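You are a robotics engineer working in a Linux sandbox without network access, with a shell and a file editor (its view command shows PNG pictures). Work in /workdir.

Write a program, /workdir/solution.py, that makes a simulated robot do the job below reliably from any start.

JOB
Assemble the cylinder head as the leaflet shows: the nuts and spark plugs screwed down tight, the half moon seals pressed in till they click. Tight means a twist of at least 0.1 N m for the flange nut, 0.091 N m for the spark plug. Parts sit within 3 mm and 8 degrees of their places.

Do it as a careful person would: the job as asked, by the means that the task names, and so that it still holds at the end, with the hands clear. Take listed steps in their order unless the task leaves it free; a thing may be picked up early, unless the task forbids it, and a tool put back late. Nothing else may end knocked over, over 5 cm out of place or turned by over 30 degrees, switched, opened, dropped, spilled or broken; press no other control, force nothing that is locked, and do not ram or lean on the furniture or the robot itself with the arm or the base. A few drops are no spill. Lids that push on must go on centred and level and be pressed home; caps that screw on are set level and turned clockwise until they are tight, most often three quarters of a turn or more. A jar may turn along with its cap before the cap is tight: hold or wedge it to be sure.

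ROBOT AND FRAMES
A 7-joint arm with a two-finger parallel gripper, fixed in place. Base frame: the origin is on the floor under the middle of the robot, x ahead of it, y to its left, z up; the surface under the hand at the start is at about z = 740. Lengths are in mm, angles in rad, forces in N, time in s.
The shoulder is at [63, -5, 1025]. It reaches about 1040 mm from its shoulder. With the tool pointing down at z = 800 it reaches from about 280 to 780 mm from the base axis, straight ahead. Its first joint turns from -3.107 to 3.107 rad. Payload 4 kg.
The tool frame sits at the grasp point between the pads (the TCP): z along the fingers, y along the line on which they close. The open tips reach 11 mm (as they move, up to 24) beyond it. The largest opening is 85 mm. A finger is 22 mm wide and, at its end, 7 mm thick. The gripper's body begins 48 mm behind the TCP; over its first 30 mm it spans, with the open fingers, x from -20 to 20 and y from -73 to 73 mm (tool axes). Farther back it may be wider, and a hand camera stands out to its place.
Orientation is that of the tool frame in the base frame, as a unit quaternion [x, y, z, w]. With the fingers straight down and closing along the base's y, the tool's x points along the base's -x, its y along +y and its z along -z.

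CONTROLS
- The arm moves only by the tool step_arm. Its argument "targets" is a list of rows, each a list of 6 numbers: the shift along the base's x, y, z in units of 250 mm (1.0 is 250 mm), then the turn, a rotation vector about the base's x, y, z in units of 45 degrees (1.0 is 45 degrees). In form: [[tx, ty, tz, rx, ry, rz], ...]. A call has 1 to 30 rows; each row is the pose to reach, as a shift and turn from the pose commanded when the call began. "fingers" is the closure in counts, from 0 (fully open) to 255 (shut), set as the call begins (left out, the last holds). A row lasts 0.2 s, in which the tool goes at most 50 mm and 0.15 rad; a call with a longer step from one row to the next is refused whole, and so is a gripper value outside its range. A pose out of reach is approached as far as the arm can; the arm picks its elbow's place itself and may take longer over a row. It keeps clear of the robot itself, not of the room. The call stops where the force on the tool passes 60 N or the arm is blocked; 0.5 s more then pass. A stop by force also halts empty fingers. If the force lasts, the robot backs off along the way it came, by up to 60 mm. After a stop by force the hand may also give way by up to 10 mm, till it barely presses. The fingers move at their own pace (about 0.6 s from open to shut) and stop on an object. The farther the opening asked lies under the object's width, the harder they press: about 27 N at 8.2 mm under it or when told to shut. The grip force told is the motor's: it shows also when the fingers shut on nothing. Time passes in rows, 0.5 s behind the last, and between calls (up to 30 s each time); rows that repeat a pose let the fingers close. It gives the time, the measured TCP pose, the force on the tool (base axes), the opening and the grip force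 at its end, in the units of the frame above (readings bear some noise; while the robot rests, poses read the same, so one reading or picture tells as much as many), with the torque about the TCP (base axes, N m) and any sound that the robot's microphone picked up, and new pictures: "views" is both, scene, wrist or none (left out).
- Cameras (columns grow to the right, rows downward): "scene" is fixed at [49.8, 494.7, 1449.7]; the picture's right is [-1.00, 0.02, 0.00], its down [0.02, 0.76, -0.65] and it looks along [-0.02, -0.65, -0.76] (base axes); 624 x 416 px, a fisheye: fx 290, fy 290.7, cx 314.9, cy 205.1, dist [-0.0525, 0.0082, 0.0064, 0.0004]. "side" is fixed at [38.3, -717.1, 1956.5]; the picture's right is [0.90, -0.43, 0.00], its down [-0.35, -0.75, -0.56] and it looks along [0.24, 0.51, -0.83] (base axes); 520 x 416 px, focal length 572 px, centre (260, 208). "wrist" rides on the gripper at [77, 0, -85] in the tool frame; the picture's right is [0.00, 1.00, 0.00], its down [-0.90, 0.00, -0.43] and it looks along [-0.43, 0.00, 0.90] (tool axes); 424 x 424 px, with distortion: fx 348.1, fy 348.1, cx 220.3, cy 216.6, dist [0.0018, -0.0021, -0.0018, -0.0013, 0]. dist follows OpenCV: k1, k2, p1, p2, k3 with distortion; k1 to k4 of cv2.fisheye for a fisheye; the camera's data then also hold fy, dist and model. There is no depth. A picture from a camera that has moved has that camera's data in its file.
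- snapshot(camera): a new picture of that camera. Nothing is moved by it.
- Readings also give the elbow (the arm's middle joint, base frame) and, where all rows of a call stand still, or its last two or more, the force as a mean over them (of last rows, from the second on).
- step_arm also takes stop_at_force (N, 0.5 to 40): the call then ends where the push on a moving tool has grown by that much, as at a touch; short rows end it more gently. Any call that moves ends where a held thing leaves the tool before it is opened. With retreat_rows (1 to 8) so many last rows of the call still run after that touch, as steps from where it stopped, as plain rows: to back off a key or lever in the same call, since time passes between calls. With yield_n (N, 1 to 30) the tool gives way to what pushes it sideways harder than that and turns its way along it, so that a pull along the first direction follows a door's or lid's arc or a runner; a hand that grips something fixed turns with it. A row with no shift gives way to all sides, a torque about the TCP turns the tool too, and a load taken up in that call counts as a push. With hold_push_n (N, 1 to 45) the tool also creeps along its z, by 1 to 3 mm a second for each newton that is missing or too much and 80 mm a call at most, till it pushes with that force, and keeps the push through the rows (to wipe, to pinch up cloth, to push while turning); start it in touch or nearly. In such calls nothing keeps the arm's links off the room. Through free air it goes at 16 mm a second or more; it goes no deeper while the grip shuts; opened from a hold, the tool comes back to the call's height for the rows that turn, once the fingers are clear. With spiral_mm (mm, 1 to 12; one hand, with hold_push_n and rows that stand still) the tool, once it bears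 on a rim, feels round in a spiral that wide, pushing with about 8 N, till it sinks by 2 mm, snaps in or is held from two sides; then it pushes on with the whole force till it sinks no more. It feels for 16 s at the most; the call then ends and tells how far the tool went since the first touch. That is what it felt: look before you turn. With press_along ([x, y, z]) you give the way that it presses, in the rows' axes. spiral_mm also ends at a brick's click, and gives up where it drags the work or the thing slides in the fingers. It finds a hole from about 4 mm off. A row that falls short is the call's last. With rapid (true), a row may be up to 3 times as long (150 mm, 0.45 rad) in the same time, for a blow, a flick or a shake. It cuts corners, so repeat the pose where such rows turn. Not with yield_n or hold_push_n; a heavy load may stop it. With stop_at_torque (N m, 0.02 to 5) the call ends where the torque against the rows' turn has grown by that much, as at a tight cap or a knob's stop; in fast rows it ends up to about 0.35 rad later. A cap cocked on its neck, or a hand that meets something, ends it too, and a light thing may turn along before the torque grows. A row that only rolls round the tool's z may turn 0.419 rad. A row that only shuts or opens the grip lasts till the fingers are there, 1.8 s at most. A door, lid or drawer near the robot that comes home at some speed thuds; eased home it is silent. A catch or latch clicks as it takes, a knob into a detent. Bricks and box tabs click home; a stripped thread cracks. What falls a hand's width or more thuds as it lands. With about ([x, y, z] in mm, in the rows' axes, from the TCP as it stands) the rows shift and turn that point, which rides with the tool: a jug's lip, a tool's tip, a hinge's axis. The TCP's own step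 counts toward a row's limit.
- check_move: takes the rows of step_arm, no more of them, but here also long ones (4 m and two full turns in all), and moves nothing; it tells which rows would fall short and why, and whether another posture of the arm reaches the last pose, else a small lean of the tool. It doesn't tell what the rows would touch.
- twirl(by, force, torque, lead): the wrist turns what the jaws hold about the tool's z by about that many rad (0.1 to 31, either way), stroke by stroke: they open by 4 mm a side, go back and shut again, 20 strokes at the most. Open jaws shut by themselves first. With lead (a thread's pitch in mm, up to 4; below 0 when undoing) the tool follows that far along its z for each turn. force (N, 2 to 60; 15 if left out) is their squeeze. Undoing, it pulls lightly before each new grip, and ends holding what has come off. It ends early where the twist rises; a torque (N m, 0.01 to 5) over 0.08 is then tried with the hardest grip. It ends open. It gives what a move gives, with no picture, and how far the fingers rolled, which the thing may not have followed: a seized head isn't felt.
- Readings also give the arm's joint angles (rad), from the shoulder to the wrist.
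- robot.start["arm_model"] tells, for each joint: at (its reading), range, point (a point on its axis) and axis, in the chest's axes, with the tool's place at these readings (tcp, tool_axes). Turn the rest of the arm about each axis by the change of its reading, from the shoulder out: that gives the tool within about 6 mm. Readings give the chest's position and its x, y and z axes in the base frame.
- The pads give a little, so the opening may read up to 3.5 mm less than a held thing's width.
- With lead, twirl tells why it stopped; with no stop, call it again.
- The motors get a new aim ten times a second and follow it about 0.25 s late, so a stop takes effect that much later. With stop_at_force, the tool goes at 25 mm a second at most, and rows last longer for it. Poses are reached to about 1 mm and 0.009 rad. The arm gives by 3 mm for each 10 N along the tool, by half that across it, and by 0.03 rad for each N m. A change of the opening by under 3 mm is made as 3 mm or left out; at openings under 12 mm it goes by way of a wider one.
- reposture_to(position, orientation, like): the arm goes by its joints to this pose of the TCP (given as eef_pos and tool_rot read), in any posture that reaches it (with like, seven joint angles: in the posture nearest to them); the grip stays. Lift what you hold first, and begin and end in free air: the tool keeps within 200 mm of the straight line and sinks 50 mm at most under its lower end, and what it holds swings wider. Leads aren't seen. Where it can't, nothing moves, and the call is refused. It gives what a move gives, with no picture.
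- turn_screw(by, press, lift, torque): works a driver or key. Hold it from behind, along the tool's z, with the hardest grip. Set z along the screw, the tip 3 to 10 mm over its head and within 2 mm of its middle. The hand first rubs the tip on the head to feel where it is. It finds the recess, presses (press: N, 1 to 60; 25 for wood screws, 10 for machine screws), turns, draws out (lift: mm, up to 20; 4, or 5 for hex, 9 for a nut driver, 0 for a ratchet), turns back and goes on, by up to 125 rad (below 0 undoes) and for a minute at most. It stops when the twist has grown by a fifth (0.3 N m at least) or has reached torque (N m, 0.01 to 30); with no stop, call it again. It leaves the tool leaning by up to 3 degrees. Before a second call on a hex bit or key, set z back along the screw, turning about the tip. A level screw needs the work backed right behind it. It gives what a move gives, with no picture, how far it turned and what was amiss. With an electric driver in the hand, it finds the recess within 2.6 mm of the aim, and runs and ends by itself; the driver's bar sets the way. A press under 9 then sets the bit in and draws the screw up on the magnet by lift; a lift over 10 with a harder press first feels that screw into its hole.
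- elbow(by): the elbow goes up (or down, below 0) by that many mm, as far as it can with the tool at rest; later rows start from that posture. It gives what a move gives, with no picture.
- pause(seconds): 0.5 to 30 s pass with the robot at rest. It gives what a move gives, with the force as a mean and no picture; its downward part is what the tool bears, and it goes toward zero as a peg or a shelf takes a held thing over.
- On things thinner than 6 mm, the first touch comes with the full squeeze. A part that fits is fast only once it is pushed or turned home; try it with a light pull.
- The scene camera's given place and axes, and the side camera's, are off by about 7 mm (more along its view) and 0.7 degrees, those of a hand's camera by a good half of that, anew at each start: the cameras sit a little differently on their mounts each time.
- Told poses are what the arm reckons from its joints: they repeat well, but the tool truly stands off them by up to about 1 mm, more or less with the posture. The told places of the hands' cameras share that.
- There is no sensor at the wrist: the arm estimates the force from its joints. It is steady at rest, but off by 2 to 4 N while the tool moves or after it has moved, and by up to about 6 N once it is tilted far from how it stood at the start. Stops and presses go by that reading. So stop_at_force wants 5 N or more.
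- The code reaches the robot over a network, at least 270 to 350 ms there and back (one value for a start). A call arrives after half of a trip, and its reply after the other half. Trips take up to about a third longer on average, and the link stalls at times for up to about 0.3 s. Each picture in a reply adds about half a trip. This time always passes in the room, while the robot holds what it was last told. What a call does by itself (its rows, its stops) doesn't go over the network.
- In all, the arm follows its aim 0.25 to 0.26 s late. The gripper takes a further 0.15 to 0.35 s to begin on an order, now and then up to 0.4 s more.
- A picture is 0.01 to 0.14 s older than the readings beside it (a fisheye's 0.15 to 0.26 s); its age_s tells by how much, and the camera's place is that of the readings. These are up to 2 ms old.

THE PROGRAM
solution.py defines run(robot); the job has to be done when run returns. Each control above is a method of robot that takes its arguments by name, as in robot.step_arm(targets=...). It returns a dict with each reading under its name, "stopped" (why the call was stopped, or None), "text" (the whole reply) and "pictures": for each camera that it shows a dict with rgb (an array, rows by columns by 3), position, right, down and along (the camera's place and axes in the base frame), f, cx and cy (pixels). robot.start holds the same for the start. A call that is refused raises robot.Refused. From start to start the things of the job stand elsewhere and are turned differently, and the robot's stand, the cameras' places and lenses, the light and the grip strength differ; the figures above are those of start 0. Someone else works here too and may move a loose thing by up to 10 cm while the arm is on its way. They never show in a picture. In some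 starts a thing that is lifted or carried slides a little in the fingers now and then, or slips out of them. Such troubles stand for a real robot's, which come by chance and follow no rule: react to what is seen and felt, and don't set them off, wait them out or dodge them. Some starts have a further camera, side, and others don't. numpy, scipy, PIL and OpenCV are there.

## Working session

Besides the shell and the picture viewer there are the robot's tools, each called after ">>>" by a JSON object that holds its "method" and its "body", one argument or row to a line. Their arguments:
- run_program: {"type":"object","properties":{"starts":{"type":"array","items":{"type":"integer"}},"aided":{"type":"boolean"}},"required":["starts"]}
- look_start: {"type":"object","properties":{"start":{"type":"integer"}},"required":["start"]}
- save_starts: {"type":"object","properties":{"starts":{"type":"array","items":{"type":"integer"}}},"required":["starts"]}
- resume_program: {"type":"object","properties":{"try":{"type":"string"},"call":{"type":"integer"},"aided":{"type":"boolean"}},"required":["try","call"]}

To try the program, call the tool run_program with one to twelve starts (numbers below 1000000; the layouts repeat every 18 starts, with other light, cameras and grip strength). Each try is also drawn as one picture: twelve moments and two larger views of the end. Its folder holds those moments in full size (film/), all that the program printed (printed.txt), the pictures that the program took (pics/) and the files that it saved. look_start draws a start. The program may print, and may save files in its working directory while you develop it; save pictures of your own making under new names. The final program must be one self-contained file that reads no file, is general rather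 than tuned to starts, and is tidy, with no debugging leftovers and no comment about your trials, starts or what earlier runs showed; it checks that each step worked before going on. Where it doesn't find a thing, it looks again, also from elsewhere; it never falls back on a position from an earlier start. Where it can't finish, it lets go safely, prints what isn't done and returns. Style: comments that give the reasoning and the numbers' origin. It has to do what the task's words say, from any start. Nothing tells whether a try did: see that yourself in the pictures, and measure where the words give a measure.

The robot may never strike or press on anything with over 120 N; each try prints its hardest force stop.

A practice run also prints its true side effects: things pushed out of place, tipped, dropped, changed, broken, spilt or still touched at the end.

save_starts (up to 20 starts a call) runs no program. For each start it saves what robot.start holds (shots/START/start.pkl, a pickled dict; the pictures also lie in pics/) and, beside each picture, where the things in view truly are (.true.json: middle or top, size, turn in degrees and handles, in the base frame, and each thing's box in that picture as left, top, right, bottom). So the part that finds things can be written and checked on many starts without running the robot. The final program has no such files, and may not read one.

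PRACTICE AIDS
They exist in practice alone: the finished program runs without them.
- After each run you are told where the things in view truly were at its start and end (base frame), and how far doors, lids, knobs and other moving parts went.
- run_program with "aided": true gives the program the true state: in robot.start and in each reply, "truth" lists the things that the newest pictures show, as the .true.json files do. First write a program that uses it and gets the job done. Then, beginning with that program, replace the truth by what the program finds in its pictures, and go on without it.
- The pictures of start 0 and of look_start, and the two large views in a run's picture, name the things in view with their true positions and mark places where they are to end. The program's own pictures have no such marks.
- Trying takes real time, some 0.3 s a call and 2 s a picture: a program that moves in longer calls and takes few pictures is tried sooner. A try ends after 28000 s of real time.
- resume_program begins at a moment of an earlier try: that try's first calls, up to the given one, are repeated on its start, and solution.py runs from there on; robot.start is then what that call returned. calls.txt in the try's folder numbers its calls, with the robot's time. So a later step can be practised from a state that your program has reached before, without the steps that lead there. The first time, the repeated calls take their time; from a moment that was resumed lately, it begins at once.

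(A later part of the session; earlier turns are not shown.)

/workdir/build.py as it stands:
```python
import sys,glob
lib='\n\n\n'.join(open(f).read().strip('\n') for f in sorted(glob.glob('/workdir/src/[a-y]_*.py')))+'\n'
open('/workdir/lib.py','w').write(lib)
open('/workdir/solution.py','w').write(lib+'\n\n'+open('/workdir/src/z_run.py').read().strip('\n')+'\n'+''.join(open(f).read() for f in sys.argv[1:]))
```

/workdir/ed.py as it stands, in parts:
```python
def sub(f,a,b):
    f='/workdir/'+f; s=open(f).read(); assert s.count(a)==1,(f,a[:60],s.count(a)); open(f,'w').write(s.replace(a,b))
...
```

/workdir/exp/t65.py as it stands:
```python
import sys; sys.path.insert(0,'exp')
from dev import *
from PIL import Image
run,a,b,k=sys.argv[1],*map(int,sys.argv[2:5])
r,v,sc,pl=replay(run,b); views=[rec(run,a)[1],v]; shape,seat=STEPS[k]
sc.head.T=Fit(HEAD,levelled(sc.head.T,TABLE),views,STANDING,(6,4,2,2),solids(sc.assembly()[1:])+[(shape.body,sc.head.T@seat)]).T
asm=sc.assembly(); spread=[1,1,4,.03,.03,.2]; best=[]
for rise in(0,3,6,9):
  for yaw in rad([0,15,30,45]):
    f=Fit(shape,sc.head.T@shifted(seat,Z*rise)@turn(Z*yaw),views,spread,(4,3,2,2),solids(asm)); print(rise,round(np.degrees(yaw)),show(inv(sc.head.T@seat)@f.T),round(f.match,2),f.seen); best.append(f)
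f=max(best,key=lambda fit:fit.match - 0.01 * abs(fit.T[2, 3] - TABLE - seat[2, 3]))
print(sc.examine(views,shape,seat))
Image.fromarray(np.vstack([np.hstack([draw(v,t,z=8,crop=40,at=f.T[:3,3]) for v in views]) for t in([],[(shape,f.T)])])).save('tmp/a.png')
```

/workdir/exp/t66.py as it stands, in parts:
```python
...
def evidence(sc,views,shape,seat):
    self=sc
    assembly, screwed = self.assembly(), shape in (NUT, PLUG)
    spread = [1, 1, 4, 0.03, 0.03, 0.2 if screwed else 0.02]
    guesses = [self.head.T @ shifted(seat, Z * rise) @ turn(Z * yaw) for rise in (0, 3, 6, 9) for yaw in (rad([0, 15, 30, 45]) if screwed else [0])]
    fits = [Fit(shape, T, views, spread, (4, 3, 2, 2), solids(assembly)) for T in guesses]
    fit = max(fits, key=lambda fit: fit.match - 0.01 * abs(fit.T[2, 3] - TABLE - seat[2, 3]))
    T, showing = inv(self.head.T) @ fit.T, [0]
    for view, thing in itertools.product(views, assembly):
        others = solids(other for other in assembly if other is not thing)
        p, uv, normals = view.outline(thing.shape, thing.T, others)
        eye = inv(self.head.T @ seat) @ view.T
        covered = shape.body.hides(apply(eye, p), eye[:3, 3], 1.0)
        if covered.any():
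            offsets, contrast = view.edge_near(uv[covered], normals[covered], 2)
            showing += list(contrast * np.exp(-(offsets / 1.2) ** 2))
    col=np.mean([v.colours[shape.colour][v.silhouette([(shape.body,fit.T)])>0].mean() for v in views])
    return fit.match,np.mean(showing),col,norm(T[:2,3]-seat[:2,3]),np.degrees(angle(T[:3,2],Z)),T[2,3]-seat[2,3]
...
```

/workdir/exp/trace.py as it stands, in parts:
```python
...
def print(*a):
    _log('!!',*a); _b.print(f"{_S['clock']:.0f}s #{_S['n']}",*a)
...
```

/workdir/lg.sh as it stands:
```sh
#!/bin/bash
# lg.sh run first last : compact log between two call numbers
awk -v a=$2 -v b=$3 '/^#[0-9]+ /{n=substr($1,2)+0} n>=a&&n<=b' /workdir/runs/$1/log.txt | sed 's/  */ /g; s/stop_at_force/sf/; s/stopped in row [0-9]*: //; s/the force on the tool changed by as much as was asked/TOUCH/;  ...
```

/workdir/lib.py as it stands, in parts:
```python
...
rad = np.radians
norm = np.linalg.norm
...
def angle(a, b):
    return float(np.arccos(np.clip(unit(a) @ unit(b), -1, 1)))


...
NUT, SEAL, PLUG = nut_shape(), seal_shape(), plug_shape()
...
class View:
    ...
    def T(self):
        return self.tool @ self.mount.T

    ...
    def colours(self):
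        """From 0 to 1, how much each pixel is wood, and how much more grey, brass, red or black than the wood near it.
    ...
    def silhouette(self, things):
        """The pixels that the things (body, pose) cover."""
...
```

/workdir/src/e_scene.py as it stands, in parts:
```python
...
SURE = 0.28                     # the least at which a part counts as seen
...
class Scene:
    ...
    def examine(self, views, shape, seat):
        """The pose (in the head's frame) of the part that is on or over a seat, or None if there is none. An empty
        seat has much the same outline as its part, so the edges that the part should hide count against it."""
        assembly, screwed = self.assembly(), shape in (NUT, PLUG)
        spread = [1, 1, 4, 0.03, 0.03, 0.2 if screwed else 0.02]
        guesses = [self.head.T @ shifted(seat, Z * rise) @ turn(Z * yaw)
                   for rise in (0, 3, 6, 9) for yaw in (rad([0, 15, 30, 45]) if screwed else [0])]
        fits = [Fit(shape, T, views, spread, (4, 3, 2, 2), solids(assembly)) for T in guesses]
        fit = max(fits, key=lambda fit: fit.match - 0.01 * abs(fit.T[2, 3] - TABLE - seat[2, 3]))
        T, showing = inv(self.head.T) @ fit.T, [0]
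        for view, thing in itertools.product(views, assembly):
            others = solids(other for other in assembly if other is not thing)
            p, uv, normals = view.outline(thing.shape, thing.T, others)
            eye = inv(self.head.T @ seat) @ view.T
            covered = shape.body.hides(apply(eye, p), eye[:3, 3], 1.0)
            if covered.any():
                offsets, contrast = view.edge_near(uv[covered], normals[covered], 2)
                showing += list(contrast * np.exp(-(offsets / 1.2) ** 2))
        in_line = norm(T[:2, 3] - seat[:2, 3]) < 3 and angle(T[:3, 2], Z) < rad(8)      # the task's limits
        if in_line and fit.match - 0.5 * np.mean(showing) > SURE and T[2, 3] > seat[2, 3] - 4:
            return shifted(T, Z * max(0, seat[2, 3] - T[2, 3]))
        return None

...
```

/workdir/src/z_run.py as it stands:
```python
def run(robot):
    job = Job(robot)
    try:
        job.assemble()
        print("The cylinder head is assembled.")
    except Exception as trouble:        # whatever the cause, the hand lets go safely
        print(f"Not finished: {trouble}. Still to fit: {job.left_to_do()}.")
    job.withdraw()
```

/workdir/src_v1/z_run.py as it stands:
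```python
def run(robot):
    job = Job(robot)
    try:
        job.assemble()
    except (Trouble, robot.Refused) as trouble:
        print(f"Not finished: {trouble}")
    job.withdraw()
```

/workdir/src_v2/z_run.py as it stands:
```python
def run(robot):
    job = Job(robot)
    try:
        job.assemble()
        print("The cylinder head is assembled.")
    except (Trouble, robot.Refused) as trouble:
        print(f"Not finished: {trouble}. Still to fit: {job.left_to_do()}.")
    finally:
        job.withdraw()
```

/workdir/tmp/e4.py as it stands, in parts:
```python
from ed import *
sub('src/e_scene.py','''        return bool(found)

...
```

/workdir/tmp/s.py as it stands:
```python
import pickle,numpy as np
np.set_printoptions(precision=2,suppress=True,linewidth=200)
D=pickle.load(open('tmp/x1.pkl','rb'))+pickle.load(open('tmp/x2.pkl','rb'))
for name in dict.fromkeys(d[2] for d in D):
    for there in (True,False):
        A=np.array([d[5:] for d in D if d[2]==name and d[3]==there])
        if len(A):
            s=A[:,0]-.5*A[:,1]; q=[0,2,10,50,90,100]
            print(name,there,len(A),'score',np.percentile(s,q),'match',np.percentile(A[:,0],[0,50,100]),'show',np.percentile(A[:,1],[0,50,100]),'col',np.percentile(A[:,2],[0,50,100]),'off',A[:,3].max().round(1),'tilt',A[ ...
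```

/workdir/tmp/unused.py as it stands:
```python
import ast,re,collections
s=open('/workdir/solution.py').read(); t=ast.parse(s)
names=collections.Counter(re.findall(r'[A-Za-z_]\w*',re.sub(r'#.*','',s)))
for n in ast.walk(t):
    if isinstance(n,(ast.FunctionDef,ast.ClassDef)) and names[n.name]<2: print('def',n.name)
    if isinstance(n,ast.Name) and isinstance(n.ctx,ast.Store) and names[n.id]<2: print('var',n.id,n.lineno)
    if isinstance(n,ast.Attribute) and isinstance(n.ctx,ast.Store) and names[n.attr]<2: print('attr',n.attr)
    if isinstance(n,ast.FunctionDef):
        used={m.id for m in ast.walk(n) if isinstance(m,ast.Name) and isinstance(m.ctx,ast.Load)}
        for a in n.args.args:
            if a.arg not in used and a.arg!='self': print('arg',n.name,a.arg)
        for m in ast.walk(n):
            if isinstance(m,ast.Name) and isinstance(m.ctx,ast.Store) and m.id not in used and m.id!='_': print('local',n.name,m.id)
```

```bash
cd /workdir && cat >> tmp/s.py <<'E'
print()
for d in D:
    s=d[5]-.5*d[6]
    if d[2]=='flange nut' and (d[3] and s<.34 or not d[3] and (s>.12 or d[7]>.05)) or d[3] and (d[9]>3.5 or d[10]>1.9): print(d[:5],round(s,2),np.round(d[5:],2))
E
./py tmp/s.py | tail -40
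```

```text
tappet True 144 score [0.39 0.45 0.49 0.58 0.65 0.68] match [0.43 0.62 0.73] show [0.02 0.08 0.14] col [0.95 1.   1.  ] off 1.1 tilt 2.7 dz [-1.99  1.06]
tappet False 108 score [-0.24 -0.21 -0.15  0.01  0.14  0.2 ] match [0.14 0.36 0.57] show [0.44 0.72 0.9 ] col [0.95 1.   1.  ] off 2.8 tilt 6.4 dz [-8.61  0.74]
camshaft True 36 score [0.36 0.38 0.42 0.49 0.56 0.59] match [0.47 0.6  0.71] show [0.19 0.24 0.28] col [0.92 0.99 1.  ] off 1.0 tilt 1.5 dz [-0.26  0.75]
bearing cap True 70 score [0.45 0.46 0.49 0.61 0.67 0.74] match [0.53 0.69 0.8 ] show [0.08 0.17 0.3 ] col [0.94 0.99 1.  ] off 1.1 tilt 7.7 dz [-0.86  2.65]
bearing cap False 1 score [0.01 0.01 0.01 0.01 0.01 0.01] match [0.34 0.34 0.34] show [0.67 0.67 0.67] col [0.96 0.96 0.96] off 0.9 tilt 2.7 dz [-0.29 -0.29]
flange nut True 125 score [0.26 0.29 0.35 0.44 0.49 0.53] match [0.47 0.68 0.8 ] show [0.34 0.49 0.6 ] col [0.28 0.58 0.71] off 0.7 tilt 4.1 dz [-0.55  1.94]
flange nut False 170 score [-0.14 -0.1  -0.04  0.04  0.09  0.45] match [0.24 0.37 0.72] show [0.4  0.67 0.81] col [0.   0.   0.68] off 2.6 tilt 4.1 dz [-4.69  9.08]
half moon seal True 60 score [0.56 0.58 0.62 0.7  0.77 0.83] match [0.61 0.79 0.89] show [0.02 0.15 0.33] col [0.08 0.67 0.91] off 0.9 tilt 3.2 dz [-1.5   1.25]
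spark plug True 60 score [0.35 0.41 0.42 0.5  0.55 0.58] match [0.5  0.64 0.75] show [0.18 0.28 0.39] col [0.72 0.92 0.98] off 0.6 tilt 0.7 dz [-0.87  0.87]
spark plug False 17 score [-0.24 -0.24 -0.24 -0.16 -0.1  -0.08] match [0.12 0.16 0.22] show [0.41 0.65 0.82] col [0.56 0.77 0.95] off 2.2 tilt 4.9 dz [-1.76  1.92]

('048_start212', 128, 'bearing cap', np.True_, True) 0.61 [0.68 0.13 1.   0.5  7.65 1.48]
('048_start214', 114, 'bearing cap', np.True_, True) 0.63 [0.72 0.17 1.   0.34 3.8  0.86]
('048_start215', 117, 'bearing cap', np.True_, True) 0.48 [0.56 0.16 1.   0.67 4.23 1.64]
('048_start215', 214, 'flange nut', np.True_, True) 0.29 [0.53 0.47 0.67 0.11 2.4  0.6 ]
('048_start216', 140, 'flange nut', np.True_, True) 0.26 [0.47 0.41 0.32 0.64 3.85 0.46]
('048_start216', 171, 'flange nut', np.True_, True) 0.29 [0.5  0.43 0.46 0.38 1.41 0.89]
('048_start216', 190, 'flange nut', np.True_, True) 0.27 [0.5  0.46 0.39 0.08 0.27 0.67]
('048_start216', 209, 'flange nut', np.True_, True) 0.33 [0.54 0.44 0.65 0.41 1.68 1.09]
('045_start205', 113, 'bearing cap', np.True_, True) 0.46 [0.54 0.16 1.   0.48 2.33 1.99]
('045_start205', 149, 'flange nut', np.True_, True) 0.4 [0.58 0.37 0.57 0.45 3.41 1.94]
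('045_start205', 183, 'flange nut', np.True_, True) 0.29 [ 0.52  0.45  0.33  0.37  3.5  -0.44]
('045_start205', 200, 'flange nut', np.True_, True) 0.33 [0.54 0.43 0.41 0.3  1.64 0.53]
('039_start39', 125, 'bearing cap', np.True_, True) 0.56 [0.63 0.13 1.   0.43 5.12 1.14]
('039_start39', 141, 'flange nut', np.False_, True) 0.37 [0.56 0.4  0.5  0.51 1.46 9.06]
('039_start39', 150, 'flange nut', np.True_, True) 0.34 [0.59 0.5  0.4  0.46 1.2  0.66]
('039_start41', 135, 'flange nut', np.False_, True) 0.38 [0.58 0.4  0.68 0.37 2.47 7.07]
('039_start42', 215, 'bearing cap', np.True_, True) 0.67 [0.76 0.18 0.98 0.5  6.87 0.38]
('039_start44', 170, 'flange nut', np.False_, False) 0.12 [ 0.43  0.61  0.    0.22  1.4  -2.19]
('039_start44', 250, 'flange nut', np.False_, True) 0.45 [0.72 0.54 0.66 0.3  1.59 9.08]
('047_start206', 150, 'flange nut', np.True_, True) 0.37 [0.58 0.43 0.53 0.48 3.51 1.29]
('047_start209', 116, 'bearing cap', np.True_, True) 0.45 [0.53 0.17 1.   1.01 4.49 0.85]
('047_start209', 130, 'bearing cap', np.True_, True) 0.58 [0.64 0.12 1.   0.71 4.06 2.65]
('047_start209', 151, 'flange nut', np.True_, True) 0.32 [0.57 0.49 0.51 0.18 1.82 0.95]
('047_start209', 169, 'flange nut', np.True_, True) 0.33 [0.53 0.41 0.62 0.38 2.54 1.34]
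('047_start209', 203, 'flange nut', np.True_, True) 0.32 [0.51 0.38 0.58 0.42 1.3  0.01]
('040_start48', 106, 'bearing cap', np.True_, True) 0.58 [0.66 0.16 0.98 0.48 3.58 1.1 ]
('040_start48', 170, 'flange nut', np.True_, True) 0.38 [0.6  0.44 0.46 0.48 3.62 0.45]
('040_start61', 184, 'flange nut', np.True_, True) 0.37 [0.58 0.44 0.41 0.13 4.12 0.99]
```

```bash
cd /workdir && ./lg.sh 048_start212 119 129 230; ./lg.sh 039_start42 208 215 230; for r in runs/04[578]*/log.txt runs/040*/log.txt runs/039*/log.txt; do grep "examine: bearing cap" $r; done | sed 's/  */ /g' | awk '{print $NF}' | sort | uniq -c
```

```text
#119 422s reach_for<pick 9 {'sf': 8} [238.9 -112. 14.8] F [-0.2 -1.5 1.5] w 78.1 
#120 423s jaws<pick 1 {'fingers': 88} [239.1 -112.1 11.8] F [1.4 -1.2 2.3] w 68.0 PIC
 in_hand: [-0.1 0.1 -0. 0.1 0.6 -0.2] m0.71 TRUE d=[-0.8 0.5 -0.] yaw 143.0 tilt 0
#121 425s pick 3 [238.9 -112. 41.9] F [0.7 -1.7 -0.6] w 68.0 
#122 430s go<carry_to<set_in 18 [75.1 -0.8 147.2] F [1.9 0.3 1.] w 68.0 PIC
 in_hand: [-0.3 0.1 0. 0.1 -0.5 -0.2] m0.75 TRUE d=[-1. -0. -0.4] yaw 146.0 tilt 0
 fit fit_head cylinder head n1 d=[-0.3 -0.2 0.1 -0. -0. -0.] m0.64 seen294
#123 432s set_in 4 {'sf': 12} [74.6 0.9 135.3] F [-0.5 -2. 1.2] w 68.0 
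#124 435s set_in 13 {'sf': 6} [75.4 -0.1 101.4] F [-1.3 -0.6 5.8] w 68.0 
#125 437s jaws<release<fasten 1 {'fingers': 22} [75.4 -0.2 104.7] F [-0.7 0.6 0.6] w 78.4
#126 438s release<fasten 4 [75.1 -0.3 147.] F [-1.6 -1. -0.2] w 78.4 
#127 441s go<look<measure_head 10 [83.1 25.8 238.2] F [1. -0.6 1.] w 85.1 PIC
#128 446s go<look<measure_head 17 [48.3 -6.3 238.8] F [-0.1 0.4 -0.3] w 85.1 PIC
 fit fit_head cylinder head n2 d=[0.4 0.1 0. -0. -0. -0.1] m0.64 seen692
 measure_head: [395.1 421.1 740. -0. -0. -33.7] TRUE d=[-2. -0.6 0.5] yaw -34.0 tilt 0
 examine: bearing cap [-0.5 -0.2 1.4 0.2 7.6 0.1] 0 TRUE d=[-0.5 0.5 -0.] yaw 146.0 tilt 0
#129 448s look_from_above<portray<<lambda> 5 [-107.8 -28.9 247.9] F [-0. -0.5 0.5] w 85.1 PIC
#208 705s pick<_install_on 3 [129.7 -185.6 33.6] F [-2.4 -1.9 0.3] w 68.0 
#209 709s go<carry_to<_carry_drop 16 [75.3 0.1 147.8] F [0. -1.7 -0.] w 68.0 PIC
 in_hand: [0.1 0.3 -0.1 -0.1 -0.4 -0.1] m0.78 TRUE d=[0.3 -1.9 -0.] yaw -45.0 tilt 0
 fit fit_head cylinder head n1 d=[-0.2 -0. 0. -0. -0. 0.1] m0.65 seen290
#210 711s set_in<_install_on 4 {'sf': 12} [75.5 -0.3 136.4] F [-0.8 -1.8 1.1] w 68.0 
#211 714s set_in<_install_on 13 {'sf': 6} [75.3 0.8 102.1] F [-1.5 -2. 4.6] w 68.0 
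#212 716s jaws<release<fasten 1 {'fingers': 22} [75.3 0.8 105.5] F [-1.8 -0.9 0.7] w 78.3
#213 718s release<fasten<_install_on 4 [75. 0.6 147.] F [-1.6 -2.2 0.1] w 78.3 
#214 721s go<look<measure_head 10 [87.9 30.9 252.9] F [-1.5 -0.9 -0.2] w 85.1 PIC
#215 726s go<look<measure_head 17 [41.1 -3.9 254.1] F [-0.5 -0.2 1.] w 85.1 PIC
 fit fit_head cylinder head n2 d=[0.2 0.5 0. -0. 0. -0.] m0.66 seen694
 measure_head: [503.6 338.6 740. -0. 0. -45.6] TRUE d=[-0.9 -1.1 0.5] yaw -45.0 tilt 0
 examine: bearing cap [-0.4 0.2 0.4 -0.1 6.9 0.] 0 TRUE d=[0.8 -1. 0.] yaw -45.0 tilt 0
```

```bash
cd /workdir && cat > tmp/e5.py <<'E'
from ed import *
sub('src/e_scene.py','spread = [1, 1, 4, 0.03, 0.03, 0.2 if screwed else 0.02]','spread = [1, 1, 4, 0.012, 0.012, 0.2 if screwed else 0.02]')
sub('src/e_scene.py','''        in_line = norm(T[:2, 3] - seat[:2, 3]) < 3 and angle(T[:3, 2], Z) < rad(8)      # the task's limits
        if in_line and fit.match - 0.5 * np.mean(showing) > SURE and T[2, 3] > seat[2, 3] - 4:
''','''        merit = fit.match - 0.5 * np.mean(showing)
        if shape is NUT:        # its stud still shows through it, but nothing on the bare head is brass
            merit += 0.4 * np.mean([(view.colours["brass"] * mask).sum() / max(mask.sum(), 1)
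                                    for view in views for mask in [view.silhouette([(shape.body, fit.T)])]])
        in_line = norm(T[:2, 3] - seat[:2, 3]) < 3 and angle(T[:3, 2], Z) < rad(8)      # the task's limits
        if in_line and merit > SURE and T[2, 3] > seat[2, 3] - 4:
''')
E
./py tmp/e5.py; ./py build.py exp/trace.py; sed -i 's/spread = \[1, 1, 4, 0.03, 0.03,/spread = [1, 1, 4, 0.012, 0.012,/' exp/t66.py
(timeout 570 ./py exp/t66.py tmp/x1.pkl runs/048* runs/045* runs/039* > tmp/o1.txt 2>&1 & timeout 570 ./py exp/t66.py tmp/x2.pkl runs/047* runs/040* runs/038* > tmp/o2.txt 2>&1; wait); sed -i 's/s=A\[:,0\]-.5\*A\[:,1\];/s=A[:,0]-.5*A[:,1]+.4*A[:,2]*(name=="flange nut");/; s/s=d\[5\]-.5\*d\[6\]$/s=d[5]-.5*d[6]+.4*d[7]*(d[2]=="flange nut")/' tmp/s.py; ./py tmp/s.py; ./py exp/t65.py 048_start216 139 140 7 | tail -4
```

```text
tappet True 144 score [0.38 0.45 0.49 0.58 0.64 0.67] match [0.42 0.62 0.72] show [0.02 0.08 0.14] col [0.95 1.   1.  ] off 1.0 tilt 1.0 dz [-2.04  0.96]
tappet False 108 score [-0.24 -0.21 -0.16  0.    0.13  0.18] match [0.15 0.35 0.57] show [0.44 0.72 0.9 ] col [0.96 1.   1.  ] off 2.9 tilt 0.8 dz [-8.62  0.8 ]
camshaft True 36 score [0.36 0.38 0.42 0.49 0.55 0.59] match [0.48 0.6  0.71] show [0.19 0.24 0.28] col [0.92 0.99 1.  ] off 1.0 tilt 0.5 dz [-0.25  0.73]
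bearing cap True 70 score [0.4  0.44 0.47 0.6  0.67 0.74] match [0.49 0.69 0.8 ] show [0.08 0.17 0.3 ] col [0.94 0.99 1.  ] off 1.1 tilt 2.9 dz [-0.87  2.52]
bearing cap False 1 score [-0.02 -0.02 -0.02 -0.02 -0.02 -0.02] match [0.31 0.31 0.31] show [0.67 0.67 0.67] col [0.96 0.96 0.96] off 1.0 tilt 0.7 dz [-0.28 -0.28]
flange nut True 125 score [0.38 0.45 0.53 0.65 0.74 0.79] match [0.45 0.67 0.79] show [0.34 0.49 0.6 ] col [0.28 0.58 0.71] off 0.6 tilt 1.2 dz [-0.54  1.8 ]
flange nut False 170 score [-0.13 -0.12 -0.04  0.04  0.09  0.71] match [0.23 0.37 0.72] show [0.4  0.67 0.81] col [0.   0.   0.69] off 2.5 tilt 1.1 dz [-4.74  9.1 ]
half moon seal True 60 score [0.55 0.56 0.61 0.7  0.77 0.83] match [0.6  0.79 0.89] show [0.02 0.15 0.33] col [0.08 0.67 0.91] off 0.9 tilt 2.0 dz [-1.77  0.97]
spark plug True 60 score [0.35 0.41 0.42 0.5  0.55 0.58] match [0.5  0.64 0.75] show [0.18 0.28 0.39] col [0.72 0.92 0.98] off 0.6 tilt 0.6 dz [-0.79  0.95]
spark plug False 17 score [-0.24 -0.23 -0.23 -0.17 -0.11 -0.1 ] match [0.11 0.15 0.21] show [0.41 0.65 0.82] col [0.56 0.77 0.94] off 2.3 tilt 1.3 dz [-1.53  3.  ]

('039_start39', 141, 'flange nut', np.False_, True) 0.56 [0.56 0.4  0.5  0.5  0.43 9.01]
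('039_start41', 135, 'flange nut', np.False_, True) 0.65 [0.58 0.4  0.69 0.24 0.59 7.58]
('039_start42', 425, 'flange nut', np.False_, True) 0.12 [ 0.44  0.64  0.    0.85  0.29 -2.92]
('039_start44', 170, 'flange nut', np.False_, False) 0.12 [ 0.42  0.61  0.    0.19  0.31 -2.19]
('039_start44', 218, 'flange nut', np.False_, True) 0.12 [ 0.41  0.58  0.    0.27  0.27 -2.26]
('039_start44', 250, 'flange nut', np.False_, True) 0.71 [0.72 0.54 0.66 0.36 0.39 9.1 ]
('047_start209', 130, 'bearing cap', np.True_, True) 0.56 [0.62 0.12 1.   0.57 2.78 2.52]
[[  0.96   0.26   0.01 -75.16]
 [ -0.26   0.96  -0.   -24.65]
 [ -0.01   0.     1.   121.66]
 [  0.     0.     0.     1.  ]]
```

```bash
cd /workdir && ls && ls runs | tail -20 && wc -l src/*.py solution.py
```

```text
__pycache__
arm0.py
base.py
build.py
crops.py
dev.py
ed.py
exp
fithead.py
fitlib.py
fitparts.py
hands.py
lg.sh
lib.py
mosaic.py
ov.py
ov.txt
pics
py
runs
shots
solution.py
src
src_bak_0100
src_bak_0345
src_bak_0700
src_bak_1000
src_v1
src_v2
start0
t1.py
t10.py
t11.py
t12.py
t13.py
t2.py
t3.py
t4.py
t5.py
t6.py
t7.py
t8.py
t9.py
tmp
viz.py
where.py
045_start204
045_start205
046_start1008
046_start1009
046_start1010
046_start1011
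046_start1012
046_start1013
047_start1008
047_start206
047_start207
047_start208
047_start209
047_start210
048_start211
048_start212
048_start213
048_start214
048_start215
048_start216
   162 src/a_geom.py
   199 src/b_models.py
   231 src/c_vision.py
   141 src/d_arm.py
   520 src/e_scene.py
   337 src/f_plan.py
   521 src/g_job.py
     8 src/z_run.py
  2189 solution.py
  4308 total
```

```bash
cd /workdir && ./py build.py && awk 'length>120' solution.py | wc -l && ./py tmp/unused.py; wc -l solution.py; sed -n 1,400p solution.py
```

```text
0
def run
2121 solution.py
"""Assembles the cylinder head: tappets, camshaft, bearing caps, flange nuts, half moon seals, spark plugs.

Everything is found with the hand camera, by fitting the edges of solid models to its pictures. A survey maps the
bench and calibrates the camera on the head. Then, for each part in the leaflet's order, the robot measures it from
close by, picks it (first standing it up elsewhere if it lies wrong), feels it into its seat, fastens it and looks
whether it is there. Whatever goes wrong, it looks afresh and goes on from what it sees.
"""
import collections
import functools
import itertools

import cv2
import numpy as np
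from scipy.spatial import ConvexHull
from scipy.spatial.transform import Rotation, Slerp

# ---------------------------------------------------------------- geometry
# Lengths in mm, angles in rad. A pose is a 4 x 4 matrix in the base frame.

X, Y, Z = np.eye(3)
rad = np.radians
norm = np.linalg.norm
TABLE = 740.0                   # height of the bench, from the task


class Trouble(Exception):
    """A step did not work; the caller may look again and retry."""


class Stuck(Exception):
    """There is nothing left to try."""


def unit(v):
    v = np.asarray(v, float)
    return v / (norm(v, axis=-1, keepdims=True) + 1e-12)


def wrap(a):
    return (a + np.pi) % (2 * np.pi) - np.pi


def rot(v):
    return Rotation.from_rotvec(v).as_matrix()


def rotvec(R):
    return Rotation.from_matrix(R[:3, :3]).as_rotvec()


def angle(a, b):
    return float(np.arccos(np.clip(unit(a) @ unit(b), -1, 1)))


def align(a, b):
    """The shortest turn that takes direction a to direction b."""
    return rot(unit(np.cross(a, b)) * angle(a, b))


def pose(p=(0, 0, 0), R=np.eye(3)):
    T = np.eye(4)
    T[:3, :3], T[:3, 3] = R, p
    return T


def turn(v):
    return pose(R=rot(v))


def inv(T):
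    return pose(-T[:3, :3].T @ T[:3, 3], T[:3, :3].T)


def apply(T, P):
    return np.asarray(P, float) @ T[:3, :3].T + T[:3, 3]


def shifted(T, d):
    return pose(T[:3, 3] + d, T[:3, :3])


def backed(T, d):
    """A tool pose drawn back by d along its fingers."""
    return shifted(T, -d * T[:3, 2])


def nudged(T, x):
    """T shifted by x[:3] and turned by x[3:6], both in its own axes."""
    return T @ pose(x[:3], rot(x[3:6]))


def levelled(T, z):
    """T stood upright at the height z."""
    return pose((*T[:2, 3], z), align(T[:3, 2], Z) @ T[:3, :3])


def heading(yaw, pitch=0.0, roll=0.0):
    """Tool axes with the fingers down and the hand camera looking towards yaw.

    pitch leans the fingers that way too (it lifts the camera), roll leans them sideways."""
    return rot(Z * yaw) @ rot(-Y * pitch) @ rot(X * roll) @ np.diag([-1.0, 1, -1])


def resampled(corners, step):
    """Points along a chain of corners, a step apart at the most."""
    return np.vstack([corners[0]] + [np.linspace(a, b, int(norm(b - a) / step) + 2)[1:]
                                     for a, b in zip(corners, corners[1:])])


def box(xs, ys, zs):
    return np.array(list(itertools.product(xs, ys, zs)), float)


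def ring(centre, r, n, u=X, v=Y, start=0.0, end=2 * np.pi):
    t = np.linspace(start, end, n, endpoint=end - start < 6.28)[:, None]
    return np.asarray(centre, float) + r * (np.cos(t) * u + np.sin(t) * v)


def drum(a, b, r, n=12):
    """The corners of an n-sided cylinder from a to b."""
    R = align(Z, np.subtract(b, a))
    return np.vstack([ring(c, r, n, R[:, 0], R[:, 1]) for c in (a, b)])


class Body:
    """A solid made of convex pieces, each given by its corners."""

    def __init__(self, pieces):
        self.pieces = pieces
        planes, points = [], []
        for corners in pieces:
            hull = ConvexHull(corners)
            faces = hull.equations
            planes.append(faces[np.unique(faces.round(3), axis=0, return_index=True)[1]])
            # Points along the creases stand for the piece when two bodies are tested for contact.
            for i, k in zip(*np.nonzero(hull.neighbors > np.arange(len(faces))[:, None])):
                if faces[i, :3] @ faces[hull.neighbors[i, k], :3] < 0.99:
                    a, b = corners[np.delete(hull.simplices[i], k)]
                    points.append(np.linspace(a, b, 2 + int(np.sqrt(norm(b - a)) * 0.7)))
        self.planes = np.vstack(planes)
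        self.firsts = np.cumsum([0] + [len(p) for p in planes[:-1]])
        self.points = np.unique(np.vstack(points).round(2), axis=0)
        self.radius = norm(self.points, axis=1).max()

    def gap(self, P):
        """Distance from each point to the body (a lower bound; below 0 inside)."""
        return np.maximum.reduceat(self.planes[:, :3] @ P.T + self.planes[:, 3:], self.firsts).min(0)

    def lowest(self, T):
        """The height of the body's lowest point at the pose T."""
        return (self.points @ T[2, :3]).min() + T[2, 3]

    def hides(self, P, eye, skin=0.4):
        """Whether the body, less its skin, lies between each point and the eye."""
        at_point = self.planes[:, :3] @ P.T + self.planes[:, 3:] + skin
        slope = self.planes[:, :3] @ (eye - P).T
        cross = -at_point / np.where(abs(slope) < 1e-9, 1e-9, slope)
        enter = np.maximum.reduceat(np.where(slope < 0, cross, 0), self.firsts)
        leave = np.minimum.reduceat(np.where(slope >= 0, cross, 1), self.firsts)
        return (np.maximum(enter, 0) < np.minimum(leave, 1)).any(0)


# ---------------------------------------------------------------- the things
# All sizes were measured with the hand camera. Edges are rows of a point and a direction.

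def line(a, b, step=2.0):
    a, b = np.array(a, float), np.array(b, float)
    n = max(1, round(norm(b - a) / step))
    return np.c_[a + (b - a) * (np.arange(n)[:, None] + 0.5) / n, np.tile(unit(b - a), (n, 1))]


def chain(corners, step=2.0, closed=False):
    corners = list(corners) + list(corners[:1]) * closed
    return np.vstack([line(a, b, step) for a, b in zip(corners, corners[1:])])


def arc(centre, r, step=2.0, u=X, v=Y, start=0.0, end=2 * np.pi):
    n = max(3, round(r * (end - start) / step))
    t = start + (end - start) * (np.arange(n)[:, None] + 0.5) / n
    return np.c_[centre + r * (np.cos(t) * u + np.sin(t) * v), np.cos(t) * v - np.sin(t) * u]


def frame(xs, ys, z, step):
    return chain(box(xs, ys, [z])[[0, 1, 3, 2]], step, closed=True)


def hexagon(flats, low, high, step):
    """The body and the edges of a hex whose flats face the y axis."""
    bottom, top = (ring(Z * z, flats / np.sqrt(3), 6) for z in (low, high))
    edges = [chain(top, step, True)] + [line(a, b, step) for a, b in zip(bottom, top)]
    return np.vstack([bottom, top]), np.vstack(edges)


class Shape:
    """A kind of thing: its body, its sharp edges, and its round stretches (a, b, r), whose outline moves with the eye.

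    rests lists the ways it can lie, each as a tilt (rotation vector) and the turn after which it looks the same
    (both in degrees); spindle is the axis about which it is roundest and the number of turns about it that
    look unlike at a glance; colour is how it stands out from the wood."""

    def __init__(self, name, pieces, edges, rounds=(), step=2.0, rests=(), spindle=(Z, 1), colour="grey"):
        self.name, self.body, self.sharp, self.colour = name, Body(pieces), np.vstack(edges), colour
        self.rests, self.spindle = [(rot(rad(tilt)), rad(period)) for tilt, period in rests], spindle
        self.axes = np.vstack([np.zeros((0, 7))] + [
            np.insert(line(a, b, step), 6, r, axis=1) for a, b, r in rounds])

    def edges(self, eye):
        """The edges that the shape does not itself hide from the eye (all in its own frame)."""
        centre, along, r = self.axes[:, :3], self.axes[:, 3:6], self.axes[:, 6:]
        side = unit(np.cross(along, eye - centre)) * r
        E = np.vstack([self.sharp, np.c_[centre + side, along], np.c_[centre - side, along]])
        return E[~self.body.hides(E[:, :3], eye)]


SIDES = (-1, 1)
# The head's frame lies on the bench below the middle of the camshaft, x along it, the plugs' shelf on -y.
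RIM, FLOOR, SHELF, BOSS_TOP, STUD_TOP = 98.0, 73.0, 44.8, 65.3, 124.5
BORES = [(x, 0.0) for x in (-103.2, -46.8, 46.8, 103.2)]
TOWERS = [(-75.0, 0.0), (75.0, 0.0)]
STUDS = [(x, y) for x, _ in TOWERS for y in (-25.0, 25.0)]
NOTCHES = [(-151.0, 0.0), (151.0, 0.0)]
BOSSES = [(-60.0, -85.9), (60.0, -85.9)]


def head_shape():
    pieces = [box((-158, 158), (-103.5, 56.5), (0, SHELF)), box((-155, 155), (-52.6, 52.6), (0, FLOOR))]
    edges = [chain([(-158, -53, SHELF), (-158, -103.5, SHELF), (158, -103.5, SHELF), (158, -53, SHELF)], 7),
             frame((-4, 4), (-31.7, 31.7), FLOOR, 4)]
    for s in SIDES:
        pieces += [box((-155, 155), (s * 46.2, s * 52.6), (FLOOR, RIM)),
                   box((s * 146.8, s * 155), (-52, 52), (FLOOR, RIM - 14.2)),
                   box((s * 66, s * 84), (-34, 34), (FLOOR, RIM - 10.3))]
        for x, y in ((155.1, 52.6), (146.8, 46.2)):
            edges += [chain([(-x, s * 14.2, RIM), (-x, s * y, RIM), (x, s * y, RIM), (x, s * 14.2, RIM)], 7),
                      arc((s * x, 0, RIM), 14.2, 5, Y, -Z, 0, np.pi)]
        edges += [arc((s * x, 0, RIM), 10.3, 5, Y, -Z, 0, np.pi) for x in (66, 84)]
        for k in SIDES:
            pieces += [box((s * 146.8, s * 155), (k * 14.2, k * 52), (FLOOR, RIM)),
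                       box((s * 66, s * 84), (k * 10.3, k * 34), (FLOOR, RIM))]
            edges.append(frame((s * 66, s * 84), (k * 10.3, k * 34), RIM, 4.5))
    pieces += [drum((*p, RIM), (*p, STUD_TOP), 4, 6) for p in STUDS]
    pieces += [drum((*p, SHELF), (*p, BOSS_TOP), 14.1, 8) for p in BOSSES]
    edges += [arc((*p, FLOOR), 14.5, 3.5) for p in BORES] + [arc((*p, STUD_TOP), 3.6, 3) for p in STUDS]
    edges += [arc((*p, BOSS_TOP), r, 3.5) for p in BOSSES for r in (6.1, 14.1)]
    return Shape("cylinder head", pieces, edges, [((*p, RIM), (*p, STUD_TOP), 3.8) for p in STUDS], 5)


# Each part's frame lies at the middle of its bounds, with z up as it is fitted.
def tappet_shape():
    rims = [(Z * s * z, r) for s in SIDES for z, r in ((12, 13.1), (11, 14))]       # both ends are chamfered alike
    return Shape("tappet", [drum(Z * -11.7, Z * 11.7, 14, 16)], [arc(*rim, 2.5) for rim in rims],
                 [(Z * -11, Z * 11, 14)], 5, rests=[(X * 0, 1), (X * 90, 180)])


def camshaft_shape():
    def lobe(x, nose):
        """A base circle of 13 mm and a nose of 5 mm, 14 mm apart; their tangents meet them at 0.96 rad."""
        return np.vstack([ring(X * x, 13, 12, nose, Z, 0.96, 2 * np.pi - 0.96),
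                          ring(X * x + 14 * nose, 5, 5, nose, Z, -0.96, 0.96)])

    pieces, edges, rounds = [drum(X * -3, X * 3, 28.5), drum(X * -120, X * 120, 9.3, 8)], [], []
    for s in SIDES:
        edges += [arc(X * s * x, r, 4, Y, Z) for x, r in ((3, 27.5), (63, 10), (87, 10), (120, 9))]
        rounds += [(X * s * a, X * s * b, r)
                   for a, b, r in ((3, 41, 9), (53, 63, 9), (63, 87, 10), (87, 97, 9), (109, 120, 9))]
        for ends, nose in (((41, 53), Y * s), ((97, 109), -Y * s)):
            faces = [lobe(s * x, nose) for x in ends]
            pieces.append(np.vstack(faces))
            edges += [chain(face, 4, True) for face in faces]
    return Shape("camshaft", pieces, edges, rounds, 4, spindle=(X, 1))


def cap_shape():
    pieces, edges = [box((-9, 9), (-11, 11), (1.3, 9))], [frame((-9, 9), (-34, 34), 9, 2.5)]
    for s in SIDES:
        pieces.append(box((-9, 9), (s * 10.3, s * 34), (-9, 9)))
        edges += [frame((-9, 9), (s * 10.3, s * 34), -9, 2.5), arc((s * 9, 0, -9), 10.3, 2, Y, Z, 0, np.pi)]
        edges += [arc((0, s * 25, k * 9), 4.5, 1.5) for k in SIDES]
        edges += [line((k * 9, s * 34, -9), (k * 9, s * 34, 9), 2.5) for k in SIDES]
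    return Shape("bearing cap", pieces, edges, rests=[(X * 0, 180), (Y * 90, 360), (Y * 180, 180), (X * 11, 360)],
                 spindle=(Y, 16))


def nut_shape():
    hex_body, hex_edges = hexagon(13, -3.5, 5.5, 1.5)
    edges = [hex_edges, arc(Z * -5.5, 8.5, 1.5), arc(Z * -3.5, 8.5, 2.5)] + [arc(Z * s * 5.5, 4.2, 1) for s in SIDES]
    return Shape("flange nut", [hex_body, drum(Z * -5.5, Z * -3.5, 8.5)], edges, colour="brass",
                 rests=[(X * 0, 60), (X * 180, 60), (X * 100, 360), (X * 40, 360)])


def seal_shape():
    def half(xs, r):
        return np.vstack([ring((x, 0, 8.7), r, 9, Y, -Z, 0, np.pi) for x in xs])

    pieces, edges = [half((-4.4, 4.4), 14.2)], []
    for s in SIDES:
        pieces.append(half((s * 4.4, s * 7.5), 17.4))
        outline = [(7.5, -17.4), (7.5, 17.4), (4.4, 17.4), (4.4, 14.2), (-4.4, 14.2), (-4.4, 17.4), (-7.5, 17.4)]
        edges += [chain([(s * x, s * y, 8.7) for x, y in outline], 1.5),
                  arc((s * 7.5, 0, 8.7), 17.4, 1.5, Y, -Z, 0, np.pi),
                  arc((s * 4.4, 0, 8.7), 17.4, 3, Y, -Z, 0, np.pi)]
    return Shape("half moon seal", pieces, edges, colour="black", spindle=(X, 18),
                 rests=[(X * 0, 180), (X * 180, 180), (Y * 90, 360), (X * 20, 360), (X * 40, 360), (X * 65, 360)])


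def plug_shape():
    hex_body, hex_edges = hexagon(16, -16, -6, 2)
    rounds = [(Z * 27, Z * 34.5, 3), (Z * -6, Z * 25, 5.3), (Z * -34.5, Z * -21.5, 6)]
    pieces = [hex_body, drum(Z * -21.5, Z * -16, 8.3, 8)] + [drum(*r, 8) for r in rounds]
    edges = [hex_edges, arc(Z * 34.5, 3, 1.5), arc(Z * 27, 3, 1.5), arc(Z * -6, 5.3), arc(Z * -21.5, 8.3, 3),
             arc(Z * -34.5, 6, 3)]
    return Shape("spark plug", pieces, edges, rounds, rests=[(X * 0, 60), (X * 92, 360)])


HEAD, TAPPET, CAMSHAFT, CAP = head_shape(), tappet_shape(), camshaft_shape(), cap_shape()
NUT, SEAL, PLUG = nut_shape(), seal_shape(), plug_shape()
# Bodies have no holes, so here a part may seem to reach into the head: in the bores and plug holes, round the studs.
SOCKETS = Body([drum((*p, FLOOR - 13), (*p, FLOOR + 1), 16.5) for p in BORES]
               + [drum((*p, BOSS_TOP - 14), (*p, BOSS_TOP + 1), 8) for p in BOSSES]
               + [drum((*p, RIM), (*p, STUD_TOP + 1), 5) for p in STUDS])

# The leaflet leans back from its front edge on a foot plate. The boards lie under the parts at the start:
# one with a block for the plugs and two cradles, one with two saddles for the camshaft.
LEAFLET = Shape("leaflet", [np.vstack([box((-210, 210), (-1, 191), (0, 3)), box((-210, 210), (148, 153), [265])])],
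                [frame((-210, 210), (-1, 191), 3, 12),
                 chain([(-210, -1, 3), (-210, 148, 265), (210, 148, 265), (210, -1, 3)], 12)])
PLUG_BOARD = Shape("plugs' board", [box((-85, 85), (-140, 140), (0, 9)), box((-85, 85), (-140, -80), (0, 21))]
                   + [box((s * 31, s * 39), (76, 124), (0, 28)) for s in SIDES],
                   [frame((-85, 85), (-80, 140), 8, 8), frame((-85, 85), (-140, -80), 21, 8)])
CAM_BOARD = Shape("camshaft's board", [box((-140, 140), (-150, 40), (0, 9))]
                  + [box((s * 69, s * 81), (-19, 19), (0, 41)) for s in SIDES],
                  [frame((-140, 140), (-149.5, 40), 8, 8)])

STROKE = 85.3                   # the jaws' largest opening


def tip_reach(width):
    """How far the finger tips stand beyond the TCP: 11 mm when open, up to 24 on their 57.5 mm links."""
    return np.sqrt(57.5 ** 2 - (37 - (STROKE - width) / 2) ** 2) - 33


@functools.lru_cache(maxsize=None)
def fingers(width):
    """The pads and their linkage in the tool frame, at an opening in whole mm."""
    tip, h = tip_reach(width), width / 2
    pieces = []
    for s in SIDES:
        pieces += [box((-11, 11), (s * h, s * (h + 7.5)), (tip - 38, tip)),
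                   np.vstack([box((-8, 8), (s * (h + 7), s * (h + 9)), [tip - 17]),
                              box((-14, 14), (s * (h + 7), s * (h + 31)), [tip - 40])]),
                   np.vstack([box((-20, 20), (s * h, s * (h + 31)), [tip - 40]),
                              box((-20, 20), (0, s * max(h + 31, 64)), (-62, -95))])]
    return Body(pieces)


# The gripper's body, the hand camera, a box opposite it, the arm's own camera and its wrist.
PALM = Body([box((-20, 20), (-42, 42), (-48, -78)), drum(Z * -76, Z * -145, 1) * [39, 44, 1],
             box((30, 103), (-23, 23), (-125, -76)), box((-53, -30), (-25, 25), (-130, -75)),
             box((30, 90), (-47, 47), (-175, -145)), drum(Z * -140, Z * -310, 48)])


# ---------------------------------------------------------------- seeing

def told_pose(picture):
    u, _, v = np.linalg.svd(np.array([picture["right"], picture["down"], picture["along"]]).T)
    return pose(picture["position"], u @ v)


class Mount:
    """The hand camera: where it sits on the tool, as told and as calibrated, and how the bench looks to it."""

    def __init__(self, tool, picture):
        self.told = self.T = inv(tool) @ told_pose(picture)
        self.wood = None

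    def learn_wood(self, views):
        """The wood is the warmer of the two big classes of pixels; the other is all that is grey."""
        tints = np.hstack([np.array(view.tints)[:, view.rgb[..., 0] > 60][:, ::7] for view in views])
        split = np.median(tints[0])
        for _ in range(20):
            split = (np.median(tints[0, tints[0] >= split]) + np.median(tints[0, tints[0] <= split])) / 2
        self.wood = np.median(tints[:, tints[0] >= split], 1)


class View:
    """A picture from the hand camera."""

    def __init__(self, picture, tool, width, mount):
        self.rgb, self.mount, self.fingers = picture["rgb"], mount, fingers(min(85, round(width)))
        # The picture's axes are told with more digits than the tool's.
        self.tool = pose(tool[:3, 3], told_pose(picture)[:3, :3] @ mount.told[:3, :3].T)
        self.focal = np.array([picture["f"], picture.get("fy", picture["f"])])
        self.centre = np.array([picture["cx"], picture["cy"]])
        self.dist = np.array(picture.get("dist", np.zeros(5)), float)
        self.size = np.array(self.rgb.shape[1::-1])
        # In logarithms a contrast is the same in light and in shade; 25 counts keep the grain in the dark down.
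        self.image = np.log(cv2.GaussianBlur(self.rgb.astype(np.float32), (0, 0), 0.6) + 25)

    @property
    def T(self):
```

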